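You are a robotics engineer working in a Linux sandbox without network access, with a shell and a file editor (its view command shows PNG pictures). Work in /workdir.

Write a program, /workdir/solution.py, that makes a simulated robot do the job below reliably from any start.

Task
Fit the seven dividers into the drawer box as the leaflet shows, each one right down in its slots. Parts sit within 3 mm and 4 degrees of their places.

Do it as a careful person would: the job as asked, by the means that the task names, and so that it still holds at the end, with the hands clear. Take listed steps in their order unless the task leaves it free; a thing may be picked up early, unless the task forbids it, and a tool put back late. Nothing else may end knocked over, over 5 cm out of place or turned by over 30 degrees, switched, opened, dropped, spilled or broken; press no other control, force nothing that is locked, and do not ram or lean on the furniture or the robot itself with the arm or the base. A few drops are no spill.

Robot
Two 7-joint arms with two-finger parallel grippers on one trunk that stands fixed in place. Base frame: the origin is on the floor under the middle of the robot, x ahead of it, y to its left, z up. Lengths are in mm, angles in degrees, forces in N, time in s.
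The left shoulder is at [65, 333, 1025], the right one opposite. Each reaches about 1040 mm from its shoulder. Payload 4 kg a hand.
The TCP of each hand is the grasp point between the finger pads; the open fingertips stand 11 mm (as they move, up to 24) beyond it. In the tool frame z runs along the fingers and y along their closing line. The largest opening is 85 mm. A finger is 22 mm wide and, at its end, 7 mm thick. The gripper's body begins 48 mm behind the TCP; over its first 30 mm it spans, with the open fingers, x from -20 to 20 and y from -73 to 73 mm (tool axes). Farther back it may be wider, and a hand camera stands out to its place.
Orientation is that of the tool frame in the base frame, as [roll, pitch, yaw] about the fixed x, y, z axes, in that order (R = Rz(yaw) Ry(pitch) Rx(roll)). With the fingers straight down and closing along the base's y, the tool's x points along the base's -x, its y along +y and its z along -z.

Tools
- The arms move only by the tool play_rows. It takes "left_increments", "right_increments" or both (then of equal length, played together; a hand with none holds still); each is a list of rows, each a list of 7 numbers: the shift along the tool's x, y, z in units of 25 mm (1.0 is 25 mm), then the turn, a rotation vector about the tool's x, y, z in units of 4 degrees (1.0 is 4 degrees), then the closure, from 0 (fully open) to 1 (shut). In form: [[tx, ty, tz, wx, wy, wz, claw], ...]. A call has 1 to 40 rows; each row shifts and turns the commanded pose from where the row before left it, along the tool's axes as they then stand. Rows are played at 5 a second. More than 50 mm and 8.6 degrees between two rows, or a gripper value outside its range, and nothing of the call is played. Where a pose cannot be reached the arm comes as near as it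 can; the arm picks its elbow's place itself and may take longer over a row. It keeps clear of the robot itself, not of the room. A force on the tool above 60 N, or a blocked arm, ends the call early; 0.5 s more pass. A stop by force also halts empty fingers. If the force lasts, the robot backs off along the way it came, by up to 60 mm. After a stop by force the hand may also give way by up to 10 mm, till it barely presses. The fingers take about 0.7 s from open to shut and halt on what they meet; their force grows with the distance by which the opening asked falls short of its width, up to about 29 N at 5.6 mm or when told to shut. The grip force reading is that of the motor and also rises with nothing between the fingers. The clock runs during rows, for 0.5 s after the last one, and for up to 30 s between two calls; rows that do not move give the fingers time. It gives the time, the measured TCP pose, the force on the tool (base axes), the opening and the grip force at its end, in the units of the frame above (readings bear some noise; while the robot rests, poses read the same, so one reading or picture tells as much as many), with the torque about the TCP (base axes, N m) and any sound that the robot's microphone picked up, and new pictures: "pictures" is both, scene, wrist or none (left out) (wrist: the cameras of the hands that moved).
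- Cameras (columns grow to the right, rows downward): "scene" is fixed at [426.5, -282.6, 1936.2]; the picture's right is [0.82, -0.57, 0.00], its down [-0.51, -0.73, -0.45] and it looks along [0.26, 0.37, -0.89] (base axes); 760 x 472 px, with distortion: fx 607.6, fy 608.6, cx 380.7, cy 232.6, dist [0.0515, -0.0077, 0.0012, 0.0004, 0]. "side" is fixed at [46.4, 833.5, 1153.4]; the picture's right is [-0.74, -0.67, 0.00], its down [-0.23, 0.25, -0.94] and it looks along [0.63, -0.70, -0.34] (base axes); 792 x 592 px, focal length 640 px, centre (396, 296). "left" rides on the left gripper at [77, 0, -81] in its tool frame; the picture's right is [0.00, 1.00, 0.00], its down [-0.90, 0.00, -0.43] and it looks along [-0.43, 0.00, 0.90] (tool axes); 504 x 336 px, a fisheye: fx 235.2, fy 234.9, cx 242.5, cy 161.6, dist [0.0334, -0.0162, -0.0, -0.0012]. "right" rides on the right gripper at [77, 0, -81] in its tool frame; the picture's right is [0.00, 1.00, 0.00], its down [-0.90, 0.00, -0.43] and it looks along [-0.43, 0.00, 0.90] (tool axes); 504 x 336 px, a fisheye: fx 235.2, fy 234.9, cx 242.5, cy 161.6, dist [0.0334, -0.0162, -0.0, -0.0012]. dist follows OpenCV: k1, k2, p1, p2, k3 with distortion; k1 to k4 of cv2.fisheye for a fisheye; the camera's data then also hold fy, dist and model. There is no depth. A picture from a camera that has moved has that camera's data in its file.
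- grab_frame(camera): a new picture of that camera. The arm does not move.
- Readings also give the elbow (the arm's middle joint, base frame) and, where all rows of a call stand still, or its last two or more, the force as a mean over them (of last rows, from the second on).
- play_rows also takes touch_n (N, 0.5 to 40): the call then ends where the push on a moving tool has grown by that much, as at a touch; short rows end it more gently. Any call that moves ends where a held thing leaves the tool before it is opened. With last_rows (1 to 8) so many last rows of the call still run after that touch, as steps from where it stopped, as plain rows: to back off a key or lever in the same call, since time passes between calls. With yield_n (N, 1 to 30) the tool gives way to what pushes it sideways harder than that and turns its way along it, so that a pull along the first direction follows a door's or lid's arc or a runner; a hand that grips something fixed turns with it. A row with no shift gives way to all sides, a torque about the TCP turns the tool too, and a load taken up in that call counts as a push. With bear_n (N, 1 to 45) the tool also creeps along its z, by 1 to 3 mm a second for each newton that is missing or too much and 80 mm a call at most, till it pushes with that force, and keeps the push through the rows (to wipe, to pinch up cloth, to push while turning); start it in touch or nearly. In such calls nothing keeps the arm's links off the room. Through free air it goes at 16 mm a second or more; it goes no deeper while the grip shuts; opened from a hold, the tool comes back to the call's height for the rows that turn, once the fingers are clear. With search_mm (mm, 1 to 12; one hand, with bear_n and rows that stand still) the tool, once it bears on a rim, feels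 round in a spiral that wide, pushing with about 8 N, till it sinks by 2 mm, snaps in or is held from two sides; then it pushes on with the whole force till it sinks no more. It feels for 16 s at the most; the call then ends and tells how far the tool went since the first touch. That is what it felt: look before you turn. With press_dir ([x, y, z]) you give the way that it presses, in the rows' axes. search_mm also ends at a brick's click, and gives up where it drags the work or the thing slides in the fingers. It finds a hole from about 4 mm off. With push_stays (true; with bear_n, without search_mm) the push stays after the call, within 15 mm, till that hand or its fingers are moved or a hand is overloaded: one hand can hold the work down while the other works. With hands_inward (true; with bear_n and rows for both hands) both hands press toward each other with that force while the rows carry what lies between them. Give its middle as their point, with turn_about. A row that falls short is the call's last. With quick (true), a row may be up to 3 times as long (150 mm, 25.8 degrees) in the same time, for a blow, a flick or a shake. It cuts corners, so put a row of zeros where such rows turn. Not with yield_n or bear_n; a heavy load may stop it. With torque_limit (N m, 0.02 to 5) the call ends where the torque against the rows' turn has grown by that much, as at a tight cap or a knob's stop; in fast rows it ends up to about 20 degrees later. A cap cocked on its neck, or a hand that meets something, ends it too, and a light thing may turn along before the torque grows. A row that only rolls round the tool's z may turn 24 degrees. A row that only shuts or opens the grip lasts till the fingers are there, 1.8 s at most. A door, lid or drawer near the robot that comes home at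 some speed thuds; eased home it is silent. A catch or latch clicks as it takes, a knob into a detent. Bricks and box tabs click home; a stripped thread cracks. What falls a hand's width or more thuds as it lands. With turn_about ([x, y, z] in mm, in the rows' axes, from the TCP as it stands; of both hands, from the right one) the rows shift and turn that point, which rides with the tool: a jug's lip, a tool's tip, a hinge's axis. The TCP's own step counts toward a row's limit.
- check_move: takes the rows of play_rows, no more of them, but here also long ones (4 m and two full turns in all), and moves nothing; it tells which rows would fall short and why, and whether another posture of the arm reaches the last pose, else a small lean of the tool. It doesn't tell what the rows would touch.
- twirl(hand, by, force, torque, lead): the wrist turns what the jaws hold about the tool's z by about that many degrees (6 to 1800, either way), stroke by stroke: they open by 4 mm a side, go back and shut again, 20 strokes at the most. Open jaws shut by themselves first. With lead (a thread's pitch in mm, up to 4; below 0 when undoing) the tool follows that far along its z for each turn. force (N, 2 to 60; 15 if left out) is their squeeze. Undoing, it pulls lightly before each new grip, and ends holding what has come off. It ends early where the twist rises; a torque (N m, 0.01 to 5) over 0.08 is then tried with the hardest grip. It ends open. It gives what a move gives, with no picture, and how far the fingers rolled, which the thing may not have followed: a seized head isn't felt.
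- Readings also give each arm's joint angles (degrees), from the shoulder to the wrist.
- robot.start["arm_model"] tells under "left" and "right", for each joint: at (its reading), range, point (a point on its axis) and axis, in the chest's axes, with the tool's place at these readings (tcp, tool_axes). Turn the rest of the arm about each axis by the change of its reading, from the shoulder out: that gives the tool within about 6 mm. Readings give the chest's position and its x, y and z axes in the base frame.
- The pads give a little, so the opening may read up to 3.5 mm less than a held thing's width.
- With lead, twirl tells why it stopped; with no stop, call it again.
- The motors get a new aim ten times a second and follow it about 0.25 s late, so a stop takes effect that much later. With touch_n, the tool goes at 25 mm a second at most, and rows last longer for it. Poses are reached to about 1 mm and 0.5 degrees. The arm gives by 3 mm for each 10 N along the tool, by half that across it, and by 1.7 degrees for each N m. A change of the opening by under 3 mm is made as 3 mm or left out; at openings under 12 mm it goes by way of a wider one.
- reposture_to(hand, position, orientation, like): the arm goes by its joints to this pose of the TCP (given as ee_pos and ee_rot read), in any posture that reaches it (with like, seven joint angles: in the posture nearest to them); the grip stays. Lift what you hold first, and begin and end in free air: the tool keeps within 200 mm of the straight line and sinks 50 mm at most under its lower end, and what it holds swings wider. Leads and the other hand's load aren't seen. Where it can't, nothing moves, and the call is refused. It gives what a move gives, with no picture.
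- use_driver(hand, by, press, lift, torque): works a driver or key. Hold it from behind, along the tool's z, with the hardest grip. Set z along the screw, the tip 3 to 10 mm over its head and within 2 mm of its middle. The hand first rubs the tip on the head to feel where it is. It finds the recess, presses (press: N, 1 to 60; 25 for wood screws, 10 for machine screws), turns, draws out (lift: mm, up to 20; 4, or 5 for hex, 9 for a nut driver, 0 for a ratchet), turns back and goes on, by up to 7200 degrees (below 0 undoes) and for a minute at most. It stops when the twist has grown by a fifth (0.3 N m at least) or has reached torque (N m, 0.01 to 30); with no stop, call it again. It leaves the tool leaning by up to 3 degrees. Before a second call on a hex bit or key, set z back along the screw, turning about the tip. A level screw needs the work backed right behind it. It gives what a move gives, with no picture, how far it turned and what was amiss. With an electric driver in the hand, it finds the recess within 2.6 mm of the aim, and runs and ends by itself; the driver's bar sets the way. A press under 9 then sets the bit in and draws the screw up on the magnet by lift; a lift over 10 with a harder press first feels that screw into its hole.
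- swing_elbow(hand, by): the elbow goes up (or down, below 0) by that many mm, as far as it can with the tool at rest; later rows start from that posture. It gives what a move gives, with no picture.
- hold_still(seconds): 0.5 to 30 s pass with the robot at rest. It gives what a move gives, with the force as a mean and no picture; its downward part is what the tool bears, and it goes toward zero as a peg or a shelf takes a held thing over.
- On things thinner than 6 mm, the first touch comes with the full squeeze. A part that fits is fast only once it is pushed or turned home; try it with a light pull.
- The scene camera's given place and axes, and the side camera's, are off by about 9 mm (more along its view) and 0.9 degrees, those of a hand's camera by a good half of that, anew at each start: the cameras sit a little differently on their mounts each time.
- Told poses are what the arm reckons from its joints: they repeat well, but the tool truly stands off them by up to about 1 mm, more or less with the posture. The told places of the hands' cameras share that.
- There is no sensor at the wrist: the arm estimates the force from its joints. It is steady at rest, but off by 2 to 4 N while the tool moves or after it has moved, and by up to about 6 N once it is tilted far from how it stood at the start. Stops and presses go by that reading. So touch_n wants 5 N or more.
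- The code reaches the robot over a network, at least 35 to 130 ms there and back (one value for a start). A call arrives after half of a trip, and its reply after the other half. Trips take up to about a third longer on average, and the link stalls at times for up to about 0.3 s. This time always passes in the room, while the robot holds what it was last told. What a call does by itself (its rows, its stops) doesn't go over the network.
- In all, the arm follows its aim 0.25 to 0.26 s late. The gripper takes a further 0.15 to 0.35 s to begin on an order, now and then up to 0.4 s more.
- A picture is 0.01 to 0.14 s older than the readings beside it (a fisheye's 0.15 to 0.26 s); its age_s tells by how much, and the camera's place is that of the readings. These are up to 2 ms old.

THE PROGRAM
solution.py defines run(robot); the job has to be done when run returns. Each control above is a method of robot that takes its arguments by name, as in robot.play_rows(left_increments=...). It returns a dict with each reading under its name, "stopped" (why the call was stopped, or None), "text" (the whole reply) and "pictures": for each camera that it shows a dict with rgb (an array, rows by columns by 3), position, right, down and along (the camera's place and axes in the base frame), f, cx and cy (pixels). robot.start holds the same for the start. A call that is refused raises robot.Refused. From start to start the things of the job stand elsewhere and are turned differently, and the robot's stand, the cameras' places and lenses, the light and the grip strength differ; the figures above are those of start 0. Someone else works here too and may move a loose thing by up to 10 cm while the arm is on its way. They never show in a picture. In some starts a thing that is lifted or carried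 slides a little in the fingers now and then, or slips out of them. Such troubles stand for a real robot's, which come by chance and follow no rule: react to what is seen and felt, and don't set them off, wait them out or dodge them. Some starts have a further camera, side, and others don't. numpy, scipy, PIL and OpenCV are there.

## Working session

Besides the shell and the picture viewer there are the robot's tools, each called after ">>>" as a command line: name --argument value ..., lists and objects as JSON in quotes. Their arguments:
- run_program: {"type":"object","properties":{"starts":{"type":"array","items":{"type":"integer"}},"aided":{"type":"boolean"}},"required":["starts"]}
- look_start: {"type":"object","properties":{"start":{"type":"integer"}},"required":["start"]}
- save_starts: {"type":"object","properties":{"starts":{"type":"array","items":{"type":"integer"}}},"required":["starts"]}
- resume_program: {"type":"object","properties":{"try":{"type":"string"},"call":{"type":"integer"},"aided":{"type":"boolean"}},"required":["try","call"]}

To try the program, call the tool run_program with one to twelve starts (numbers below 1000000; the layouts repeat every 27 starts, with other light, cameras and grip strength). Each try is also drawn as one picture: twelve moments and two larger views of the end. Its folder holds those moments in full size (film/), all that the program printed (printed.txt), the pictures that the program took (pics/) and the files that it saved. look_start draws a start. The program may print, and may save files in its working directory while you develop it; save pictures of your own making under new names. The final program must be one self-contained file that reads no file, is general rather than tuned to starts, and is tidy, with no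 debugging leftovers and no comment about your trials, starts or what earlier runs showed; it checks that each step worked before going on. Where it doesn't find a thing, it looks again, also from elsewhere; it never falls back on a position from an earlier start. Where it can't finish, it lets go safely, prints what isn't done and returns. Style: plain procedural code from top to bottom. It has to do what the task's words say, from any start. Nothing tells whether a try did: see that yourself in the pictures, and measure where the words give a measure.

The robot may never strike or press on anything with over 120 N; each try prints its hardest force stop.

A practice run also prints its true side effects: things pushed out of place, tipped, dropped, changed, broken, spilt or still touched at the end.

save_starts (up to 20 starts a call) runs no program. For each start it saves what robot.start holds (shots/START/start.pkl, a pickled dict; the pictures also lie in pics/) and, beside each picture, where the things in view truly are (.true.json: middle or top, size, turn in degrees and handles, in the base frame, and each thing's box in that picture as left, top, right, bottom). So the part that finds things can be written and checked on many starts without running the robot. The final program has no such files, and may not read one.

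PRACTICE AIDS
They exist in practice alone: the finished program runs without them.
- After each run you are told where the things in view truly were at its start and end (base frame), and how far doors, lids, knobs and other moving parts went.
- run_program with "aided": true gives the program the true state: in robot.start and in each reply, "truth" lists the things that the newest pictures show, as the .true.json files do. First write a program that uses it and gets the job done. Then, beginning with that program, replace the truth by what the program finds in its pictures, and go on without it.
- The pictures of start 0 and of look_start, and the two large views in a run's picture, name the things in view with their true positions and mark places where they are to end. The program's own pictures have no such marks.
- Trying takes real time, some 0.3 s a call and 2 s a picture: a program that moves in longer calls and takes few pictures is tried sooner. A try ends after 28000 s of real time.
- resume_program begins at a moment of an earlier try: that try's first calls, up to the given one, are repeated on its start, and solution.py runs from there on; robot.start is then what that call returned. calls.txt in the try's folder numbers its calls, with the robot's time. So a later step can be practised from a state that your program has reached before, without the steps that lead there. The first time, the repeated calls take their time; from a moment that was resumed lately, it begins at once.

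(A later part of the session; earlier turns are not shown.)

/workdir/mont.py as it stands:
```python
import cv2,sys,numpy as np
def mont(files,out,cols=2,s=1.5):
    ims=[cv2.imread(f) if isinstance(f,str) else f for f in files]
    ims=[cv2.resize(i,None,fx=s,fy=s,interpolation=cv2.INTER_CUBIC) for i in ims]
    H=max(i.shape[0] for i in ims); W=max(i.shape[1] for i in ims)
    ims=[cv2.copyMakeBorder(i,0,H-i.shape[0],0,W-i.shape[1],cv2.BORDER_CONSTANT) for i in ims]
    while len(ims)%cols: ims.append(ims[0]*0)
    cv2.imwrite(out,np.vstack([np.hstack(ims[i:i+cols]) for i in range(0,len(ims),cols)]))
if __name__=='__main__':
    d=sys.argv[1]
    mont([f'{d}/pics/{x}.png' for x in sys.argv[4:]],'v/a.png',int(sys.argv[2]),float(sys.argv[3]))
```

```bash
cd /workdir && cat devtail.py devwrap.py x_drop.py rep.py lg.sh t14.py
```

```text
# ---- dev hooks
import time as _time, pickle as _pickle, traceback as _tb
np.set_printoptions(precision=1, suppress=True, linewidth=220)
_LOG = open("log.txt", "w"); _N = [0, 0]
def _log(*a):
    print("%d|%.0f|" % (_N[0], S["reply"]["t"]), *a, file=_LOG, flush=True)
def _nm(t):
    return t.get("name", "box" if t is S["box"] else "holder")[:11] if "shape" in t else "eye"
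def _overlay(shot, targets):
    s = 2; im = cv2.resize(shot["picture"]["rgb"][..., ::-1], None, fx=s, fy=s, interpolation=cv2.INTER_CUBIC)
    scene = scenery(shot)
    for t in targets:
        P, uv, n, step = outline(shot, t, scene)
        if not len(P): continue
        at, w = find_edges(shot, uv, n, step, 1.5)
        for p, ww, rr in zip(uv, w, norm(at - uv, axis=1)):
            c = (255, 0, 0) if ww == 0 else (0, 200, 0) if rr < .45 else (0, 255, 255) if rr < .9 else (0, 0, 255)
            cv2.circle(im, tuple(int(round(x * 16)) for x in (p + .5) * s - .5), 18, c, -1, cv2.LINE_AA, 4)
    return im
_fit = fit
def fit(shots, targets, free, reaches=(5, 3, 2, 1.5)):
    before = [t["T"] for t, _ in free]
    r = _fit(shots, targets, free, reaches)
    if reaches[-1] <= 2:
        _N[1] += 1
        cv2.imwrite("fit%03d.jpg" % _N[1], np.hstack([_overlay(s, targets) for s in shots[-2:]]), [1, 88])
        _log("  fit#%d" % _N[1], " ".join("%s %.2f" % (_nm(t), t["agree"]) for t in targets), "|", " ".join("%s" % untwist(inv(b) @ t["T"]) for b, (t, _) in zip(before, free)))
    return r
def _wrap(name, show=lambda r, *a, **k: r):
    f = globals()[name]
    def g(*a, **k):
        r = f(*a, **k)
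        _log(name, a[0]["name"] if a and isinstance(a[0], dict) and "name" in a[0] else "", show(r, *a, **k))
        return r
    globals()[name] = g
def _xy(T): return np.array([T[0, 3], T[1, 3], heading(T)])
#WRAPS
_REC = open("replies.pkl", "wb")
def _keep(name, k, r):
    r = dict(r)
    r["pictures"] = {}
    _pickle.dump((name, k, r), _REC); _REC.flush()
import sys as _sys
_SH = open("shots.pkl", "wb"); _take = take_shot
def take_shot(camera="left"):
    shot = _take(camera); f = _sys._getframe(1); stack = []; part = None
    while f and len(stack) < 8:
        if f.f_code.co_name != "g": stack.append(f.f_code.co_name)
        if part is None and isinstance(f.f_locals.get("part"), dict): part = f.f_locals["part"]["name"]
        f = f.f_back
    things = [S["box"]] + S["holders"] + S["parts"] + [S["eye"]["left"], S["eye"]["right"]]
    idx = lambda on: on if on is None or isinstance(on, str) else [i for i, t in enumerate(things) if t is on][0]
    _pickle.dump(dict(call=_N[0], stack=stack, part=part, camera=camera, state=[(t["T"], idx(t["on"])) for t in things],
                      reply={k: v for k, v in S["reply"].items() if k != "pictures"},
                      picture=dict(shot["picture"], rgb=cv2.imencode(".png", shot["picture"]["rgb"])[1])), _SH); _SH.flush()
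    return shot
_FAULT = {"rows": None, "hand": "left"}
def _inject(k):
    hand = _FAULT["hand"]; rows = k.get(hand + "_increments")
    if _FAULT["rows"] is None or not rows or not any(p["on"] == hand for p in S["parts"]) or rows[0][6] < 0.99: return None
    n = _FAULT["rows"]
    if n >= len(rows):
        _FAULT["rows"] -= len(rows); return None
    k[hand + "_increments"] = (rows[:n] + [r[:6] + [0.8] for r in (rows[n:] + [[0] * 7] * 4)[:4]])[:40]
    for r in k[hand + "_increments"][n + 1:n + 4]: r[1] += _FAULT.get("push", 0) / 25
    k.pop("touch_n", None); _FAULT["rows"] = None
    return hand
#EXTRA
_run = run
def run(robot):
    class Spy:
        Refused = robot.Refused; start = robot.start
        def __getattr__(self, name):
            def call(**k):
                cut = _inject(k) if name == "play_rows" else None
                r = getattr(robot, name)(**k); _N[0] += 1; _keep(name, k, r)
                if cut:
                    _log("INJECTED drop", r[cut + "_ee_pos"])
                    r = robot.play_rows(**{cut + "_increments": [[0, 0, 0, 0, 0, 0, 1.0]] * 4}); _N[0] += 1; _keep(name, k, r)
                    r = dict(r, stopped="stopped in row 0: injected")
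                if r.get("stopped"): _log("STOP", r["stopped"].split(";")[0][11:], *[(r.get(h + "_ee_pos"), r.get(h + "_contact_force")) for h in ("left", "right") if h + "_increments" in k or k.get("hand") == h])
                snd = [l for l in r.get("text", "").split("\n") if "sound" in l or "heard" in l]
                if snd: _log("SOUND", snd)
                if "truth" in r and r.get("pictures"):
                    for t in [t for t in r["truth"] if "yaw" in t and "tilt" in t]:
                        key = (t["name"], tuple(t["centre"]), t["yaw"], t["tilt"])
                        if key not in _SEEN:
                            _SEEN.add(key); _log("   truth", key[0], *["%d" % v for v in (*key[1], key[2], key[3])])
                return r
            return call
    _SEEN = set(); _keep("start", {}, robot.start)
    try: _run(Spy())
    finally: _log("end cpu %.0f" % _time.process_time())
_wrap("search", lambda r, *a, **k: (_xy(r[0]), round(float(r[1]), 2)))
_wrap("check_direction", lambda r, *a: np.round(r, 2).tolist())
_wrap("plan_box", lambda r, *a: (len(r), _xy(r[0]), _xy(r[-1])))
_wrap("drag_box", lambda r, *a: (r, _xy(S["box"]["T"])))
_wrap("map_table", lambda r, *a: cv2.imwrite("map%d.png" % _N[0], np.dstack([np.clip(S["edge"], 0, 255), np.clip(free_room() * 4, 0, 255), 255 * (free_room() <= 0)]).astype(np.uint8)[::-1, ::-1]))
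_wrap("pick", lambda r, p: "%s %s %s" % (r, attitude(tool_pose()), np.round(S["reply"]["left_joint angles"])))
_wrap("sight", lambda r, p: "%s %.2f %s" % (r, p.get("agree", 0), seat_error(p)))
_wrap("settle", lambda r, g, p: seat_error(p))
_wrap("insert"); _wrap("survey")
_wrap("inspect", lambda r: " ".join("%.1f/%.2f" % (heights(p).mean(), p["agree"]) for p in carried_by(S["box"])))
_wrap("seated", lambda r, p: "%s %.2f %s" % (r, p.get("agree", 0), heights(p)))
_wrap("hunt", lambda r, p, *a: "%s %.2f %s %s" % (r, p["agree"], p["T"][:3, 3], Rotation.from_matrix(p["T"][:3, :3]).as_euler("xyz", degrees=True)))
def _held(r, p): return "%s on %s width %.1f/%.1f J %s %s" % (r, p["on"] if not isinstance(p["on"], dict) else "thing", opening(), opening("right"), np.round(S["reply"]["left_joint angles"]), np.round(S["reply"]["right_joint angles"]))
_wrap("pick_up", _held); _wrap("hand_over", _held); _wrap("retrieve"); _wrap("locate")
_wrap("take", lambda r, p, T, h: "%s %s %.1f %s %s" % (r, h, opening(h), (inv(T) @ tool_pose(h))[:3, 3], S["reply"][h + "_contact_force"]))
_wrap("reposture", lambda r, g, h: "%s %s %s" % (r, h, np.round(S["reply"][h + "_joint angles"])))
_wrap("droop", lambda r, p: "%.1f %.2f" % (r, p["agree"])); _wrap("put_back"); _wrap("find_box")
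_pick0 = pick; _ARMED = set()
def pick(part):
    st = S["robot"].start; n = S["parts"].index(part) if False else [p["name"] for p in S["parts"]].index(part["name"])
    rng = np.random.default_rng(int(abs(st["left_ee_pos"][0] * 10 + st["right_ee_pos"][1] * 1000)) + n + 100)
    if n not in _ARMED and rng.random() < 0.45:
        _FAULT["rows"], _FAULT["push"] = int(rng.integers(9, 25)), rng.choice([0, -6, 6]); _log("ARMED", part["name"], _FAULT)
    _ARMED.add(n)
    return _pick0(part)
"""offline replay of a recorded run: rep.replay(rundir, stop_fit=N) -> module with state at that time"""
import pickle, cv2, numpy as np, importlib.util, os, sys
def records(d):
    out=[]
    with open(d+'/replies.pkl','rb') as f:
        while True:
            try: n,k,r=pickle.load(f)
            except EOFError: return out
            for p in r['pictures'].values(): p['rgb']=cv2.imdecode(p['rgb'],1)
            out.append((n,k,r))
class Stop(Exception): pass
class Fake:
    class Refused(Exception): pass
    def __init__(s,recs): s.recs=recs; s.i=0; s.start=recs[0][2]
    def __getattr__(s,name):
        def call(**k):
            s.i+=1
            if s.i>=len(s.recs) or s.recs[s.i][0]!=name: raise Stop((s.i,name))
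            return s.recs[s.i][2]
        return call
def load(path='main.py'):
    sp=importlib.util.spec_from_file_location('m',path); m=importlib.util.module_from_spec(sp); sp.loader.exec_module(m); return m
def shots(d):
    out=[]
    with open(d+'/shots.pkl','rb') as f:
        while True:
            try: r=pickle.load(f)
            except EOFError: return out
            r['picture']['rgb']=cv2.imdecode(r['picture']['rgb'],1); out.append(r)
def begin(m,d):
    R=records(d); m.set_up(Fake(R)); return R, shots(d)
def restore(m,rec):
    S=m.S; things=[S["box"]]+S["holders"]+S["parts"]+[S["eye"]["left"],S["eye"]["right"]]
    for t,(T,on) in zip(things,rec['state']): t["T"],t["on"]=T,(things[on] if isinstance(on,int) else on)
    S["reply"]=dict(rec['reply'],pictures={rec['camera']:rec['picture']})
    return ([p for p in S["parts"] if p["name"]==rec['part']]+[None])[0]
def shot(m,rec):
    keep=m.S["reply"]; m.S["reply"]=dict(rec['reply'],pictures={rec['camera']:rec['picture']}); s=m.take_shot(rec['camera']); m.S["reply"]=keep; return s
#!/bin/bash
# lg.sh RUNNO [START] [pattern] : condensed logs
for d in runs/$1_start${2:-*}; do echo "== $d"; grep -E "${3:-STOP|SOUND|False|drag_box|survey|end cpu}" $d/log.txt | grep -v "  fit#" | cut -c1-${W:-170}; done
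# offline: locate + grasp choice on the recorded drops
import rep, pickle, numpy as np, time, sys, re, os
from multiprocessing import Pool
np.set_printoptions(precision=1, suppress=True, linewidth=200)
m=rep.load(); S=m.S
import t10; t10.m=m; t10.S=S
cases=t10.cases
class Done(Exception): pass
def one(k):
    c=cases[k]; t0=time.time()
    part,shots,likely=t10.setup(c)
    for p in S['parts']:
        if p['T'] is None and p is not part and p['name'] in pre: p['T']=pre[p['name']]
    f='v/pose%d.npy'%k
    if os.path.exists(f): part['T']=np.load(f); ok=None
    else:
        ok=m.hunt(part,shots,likely); np.save(f,part['T'])
    T=pre[c['name']]=part['T']; tr=min(c['truth'],key=lambda t:np.linalg.norm(t[0]-T[:3,3])); err=np.linalg.norm(tr[0]-T[:3,3])
    S['clutter']=np.full((len(m.MAP_X),len(m.MAP_Y)),100.); out={}
    def travel(goal,hand='left',**kw):
        if goal[2,3]<m.TABLE+300:
            out.update(sys._getframe(1).f_locals); raise Done
    m.travel=travel
    try: m.pick_up(part); txt='NO GRASP'
    except Done:
        hold=m.inv(T)@out['pose']; txt='%s w%d final %s cost %.1f att %s hold %s way %s'%(out['hand'],out['width'],out['final'],out['cost'],m.attitude(out['pose']),hold[:3,3],out['way'])
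        if not out['final']:
            part['T'],part['on']=m.inv(hold),out['hand']; S['reply']=dict(S['reply'],**{out['hand']+'_gripper_width':out['width']})
            def grip(*a,**k): out.clear(); out.update(sys._getframe(1).f_locals); raise Done
            m.grip=grip
            for _ in range(4):
                try: m.hand_over(part)
                except Done:
                    txt+='\n      -> %s final %s cost %.1f gap %.0f at %s z %s | giver z %s x %s taker x %s'%(out['taker'],out['final'],out['_'],m.hands_gap(out['held'],out['width'],out['hold']),out['hold'][:3,3],out['hold'][:3,2],(out['place']@out['held'])[:3,2],(out['place']@out['held'])[:3,0],(out['place']@out['hold'])[:3,0])
                    part['T'],part['on']=m.inv(out['hold']),out['taker']; S['reply'][out['taker']+'_gripper_width']=6
                    if out['final']: break
    return '%2d %-11s %s err %4.1f %s %.0fs'%(k,c['name'][:11],ok,err,txt,time.time()-t0)
def group(ks):
    global pre; pre={}
    return [one(k) for k in ks]
if __name__=='__main__':
    gs={}
    for k,c in enumerate(cases): gs.setdefault(c['d'],[]).append(k)
    with Pool(2) as p:
        for r in p.imap(group,list(gs.values())): print('\n'.join(r),flush=True)
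```

```bash
cd /workdir && cp main.py v/main_ctx3.py && cat t10.py t15.py && cat kin.py && nproc && grep -E "hunt|pick_up|hand_over|INJECT" runs/017_start{16,24,8,18}/log.txt | awk -F: '{c[$1]++; if (c[$1]<=9) print}' | cut -c1-190
```

```text
import rep, cv2, pickle, numpy as np, time, sys
from mont import mont
np.set_printoptions(precision=1, suppress=True, linewidth=200)
m=rep.load(); S=m.S
cases=pickle.load(open('v/cases16.pkl','rb'))
def setup(c):
    R,SH=rep.begin(m,c['d']); rep.restore(m,c['recs'][0])
    part=[p for p in S['parts'] if p['name']==c['name']][0]
    shots=[rep.shot(m,r) for r in c['recs'][:4]]
    import re
    log=open(c['d']+'/log.txt').read(); call=int(re.findall(r'(\d+)\|\d+\| INJECTED',log)[c['n']]); r=R[call][2]
    hand=m.frame(r['left_ee_pos'],*r['left_ee_rot'])
    held=[x for x in SH if x['part']==c['name'] and x['stack'][0]=='droop'][0]
    likely=hand@held['state'][3+S['parts'].index(part)][0]
    return part,shots,likely
if __name__=='__main__':
    ims=[]
    for k in map(int,sys.argv[1:]):
        c=cases[k]; part,shots,likely=setup(c)
        d,f,e=m.clues(shots[1],part)
        im=shots[1]['picture']['rgb'][...,::-1]
        v=np.dstack([np.clip(128+100*f,0,255)]*3).astype(np.uint8); v[np.abs(e)>0.5]=(0,0,255); v[d<150]=(80,40,0)
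        ims+=[im,v]
    mont(ims,'v/a.png',4,1.0)
import rep, cv2, sys, re
from mont import mont
ims=[]
for a in sys.argv[1:]:
    d='runs/'+a.split(':')[0]; SH=rep.shots(d)
    call=int(a.split(':')[1]) if ':' in a else int(re.findall(r'(\d+)\|\d+\| INJECTED',open(d+'/log.txt').read())[-1])
    L=[r for r in SH if r['call']>call and 'locate' in r['stack']]
    for r in (L[0],L[2],L[3]):
        im=r['picture']['rgb'][...,::-1].copy()[:270]; cv2.putText(im,a,(10,20),0,.6,(0,0,255),2); ims.append(im)
mont(ims,'v/a.png',3,1.15)
import numpy as np
from scipy.spatial.transform import Rotation as Rot
def rod(k,a):
    K=np.array([[0,-k[2],k[1]],[k[2],0,-k[0]],[-k[1],k[0],0]])
    return np.eye(3)+np.sin(a)*K+(1-np.cos(a))*K@K
def arm_of(start,h):
    m=start['arm_model'][h]; ax=np.array(m['axis']); ax/=np.linalg.norm(ax,axis=1)[:,None]
    return dict(at=np.array(m['at']),lim=np.array(m['range']),pt=np.array(m['point'])+start['chest position'],ax=ax,tcp=np.array(m['tcp'])+start['chest position'],R=np.array(m['tool_axes']).T)
def fk(A,q):
    R=np.eye(3); t=np.zeros(3); P=[];W=[]
    for i in range(7):
        P.append(R@A['pt'][i]+t); W.append(R@A['ax'][i])
        r=rod(A['ax'][i],np.radians(q[i]-A['at'][i]))
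        t=t+R@(A['pt'][i]-r@A['pt'][i]); R=R@r
    p=R@A['tcp']+t; P=np.array(P); W=np.array(W)
    return p,R@A['R'],np.vstack([np.cross(W,p-P).T,W.T*300]),P
def ik(A,p,R,q,n=100,margin=3):
    q=np.array(q,float)
    for i in range(n):
        p1,R1,J,P=fk(A,q)
        e=np.r_[p-p1,300*Rot.from_matrix(R@R1.T).as_rotvec()]
        if np.linalg.norm(e)<0.2: break
        d=np.degrees(J.T@np.linalg.solve(J@J.T+100*np.eye(6),e)); d*=min(1,15/abs(d).max())
        q=np.clip(q+d,A['lim'][:,0]+margin,A['lim'][:,1]-margin)
    return q,np.linalg.norm(e)
2
runs/017_start16/log.txt:92|278| INJECTED drop [679.1, 290.7, 876.0]
runs/017_start16/log.txt:97|300| hunt first cross divider True 0.94 [699.3 260.5 797.5] [  0.1  -1.1 -21.3]
runs/017_start16/log.txt:105|339| pick_up first cross divider True on left width 6.0/85.2 J [ 30.  20.  36.  89. -16.  55.  10.] [-74.   8. -38. 115. -22.  47.  70.]
runs/017_start16/log.txt:132|399| INJECTED drop [637.5, 144.5, 873.1]
runs/017_start16/log.txt:137|420| hunt second cross divider True 0.93 [686.8 120.2 779. ] [-91.7  -1.7 -20. ]
runs/017_start16/log.txt:141|460| hunt second cross divider True 0.93 [686.5 120.1 778.7] [-91.1  -1.7 -19.9]
runs/017_start16/log.txt:149|505| pick_up second cross divider False on left width 46.8/85.2 J [ 42.  26.  58.  90. -30.  59.  21.] [-70.   7. -33. 115. -23.  48.  72.]
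runs/017_start16/log.txt:160|545| hand_over second cross divider False on right width 62.8/6.0 J [-50.  32. -51.  96. -33.  48.  54.] [-38.  30. -36.  83. -37.  59.  37.]
runs/017_start16/log.txt:171|576| hand_over second cross divider True on left width 6.0/22.0 J [-51.  72. -53.  77. -40.  76.  57.] [-43.  70. -46.  66. -47.  83.  53.]
runs/017_start24/log.txt:57|176| INJECTED drop [739.6, 508.7, 875.0]
runs/017_start24/log.txt:62|197| hunt dark long divider True 0.95 [737.9 536.6 748.7] [-89.9  -0.1   7.2]
runs/017_start24/log.txt:70|240| pick_up dark long divider False on left width 0.0/85.3 J [16. 19. 17. 89. -6. 53.  2.] [-69.   7. -32. 115. -23.  48.  72.]
runs/017_start24/log.txt:75|260| hunt dark long divider True 0.90 [737.6 530.8 755.4] [-91.4  -2.2   5.2]
runs/017_start24/log.txt:79|301| hunt dark long divider True 0.96 [736.6 536.8 748.6] [-89.6  -0.1   7.2]
runs/017_start24/log.txt:87|340| pick_up dark long divider False on left width 46.8/85.3 J [ 32.  21.  40.  90. -18.  55.  11.] [-69.   7. -32. 115. -23.  48.  72.]
runs/017_start24/log.txt:98|382| hand_over dark long divider False on right width 62.6/6.1 J [-45.  25. -39. 103. -46.  51.  52.] [-36.  33. -37.  78. -35.  59.  34.]
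runs/017_start24/log.txt:109|413| hand_over dark long divider True on left width 6.1/22.0 J [-55.  65. -52.  90. -49.  67.  43.] [-46.  64. -43.  79. -55.  74.  40.]
runs/017_start24/log.txt:148|511| hunt first cross divider True 0.97 [693.   -0.3 755.9] [-0.3  0.2  1. ]
runs/017_start8/log.txt:40|145| INJECTED drop [764.4, 356.3, 875.2]
runs/017_start8/log.txt:45|166| hunt light long divider True 0.91 [766.  424.5 800.7] [  0.3   0.6 -28.9]
runs/017_start8/log.txt:49|206| hunt light long divider True 0.79 [760.4 427.3 800.1] [ -0.5   0.7 -28.8]
runs/017_start8/log.txt:57|248| pick_up light long divider True on left width 5.9/85.1 J [14. 19. 14. 88. -5. 54.  1.] [-70.   7. -34. 115. -23.  47.  71.]
runs/017_start8/log.txt:83|309| INJECTED drop [746.5, 455.6, 874.8]
runs/017_start8/log.txt:88|330| hunt dark long divider True 0.95 [745.2 473.  742.6] [ 0.3 -0.1 -3.1]
runs/017_start8/log.txt:96|369| pick_up dark long divider True on left width 5.9/85.1 J [17. 19. 18. 89. -8. 54.  3.] [-69.   7. -32. 115. -24.  47.  72.]
runs/017_start8/log.txt:127|436| INJECTED drop [699.9, 354.9, 876.0]
runs/017_start8/log.txt:132|459| hunt first cross divider True 0.94 [712.3 336.3 798. ] [-0.1 -0.2  1.7]
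runs/017_start18/log.txt:52|176| INJECTED drop [729.8, 330.6, 875.0]
runs/017_start18/log.txt:57|197| hunt dark long divider True 0.93 [734.6 341.  798.5] [  0.1  -0.1 -51. ]
runs/017_start18/log.txt:65|242| pick_up dark long divider True on left width 6.0/85.3 J [20. 19. 23. 89. -9. 53.  4.] [-70.   7. -34. 115. -23.  47.  71.]
runs/017_start18/log.txt:92|303| INJECTED drop [728.0, 108.1, 875.7]
runs/017_start18/log.txt:97|324| hunt first cross divider True 0.95 [757.7  27.9 744.4] [  0.    0.1 -16. ]
runs/017_start18/log.txt:101|360| hunt first cross divider True 0.93 [758.5  27.4 743.7] [  0.1  -0.1 -15.9]
runs/017_start18/log.txt:108|397| pick_up first cross divider False on left width 6.0/85.3 J [ 23.  19.  27.  89. -12.  54.   7.] [-72.   8. -36. 115. -23.  47.  72.]
runs/017_start18/log.txt:110|408| hand_over first cross divider False on left width 6.0/30.4 J [ 23.  20.  27.  89. -12.  54.   7.] [-56.  57. -48. 101. -57.  65.  41.]
runs/017_start18/log.txt:121|441| hand_over first cross divider False on right width 22.0/6.0 J [-48.  69. -55.  77. -45.  63.  25.] [-56.  57. -47. 101. -57.  65.  42.]
```

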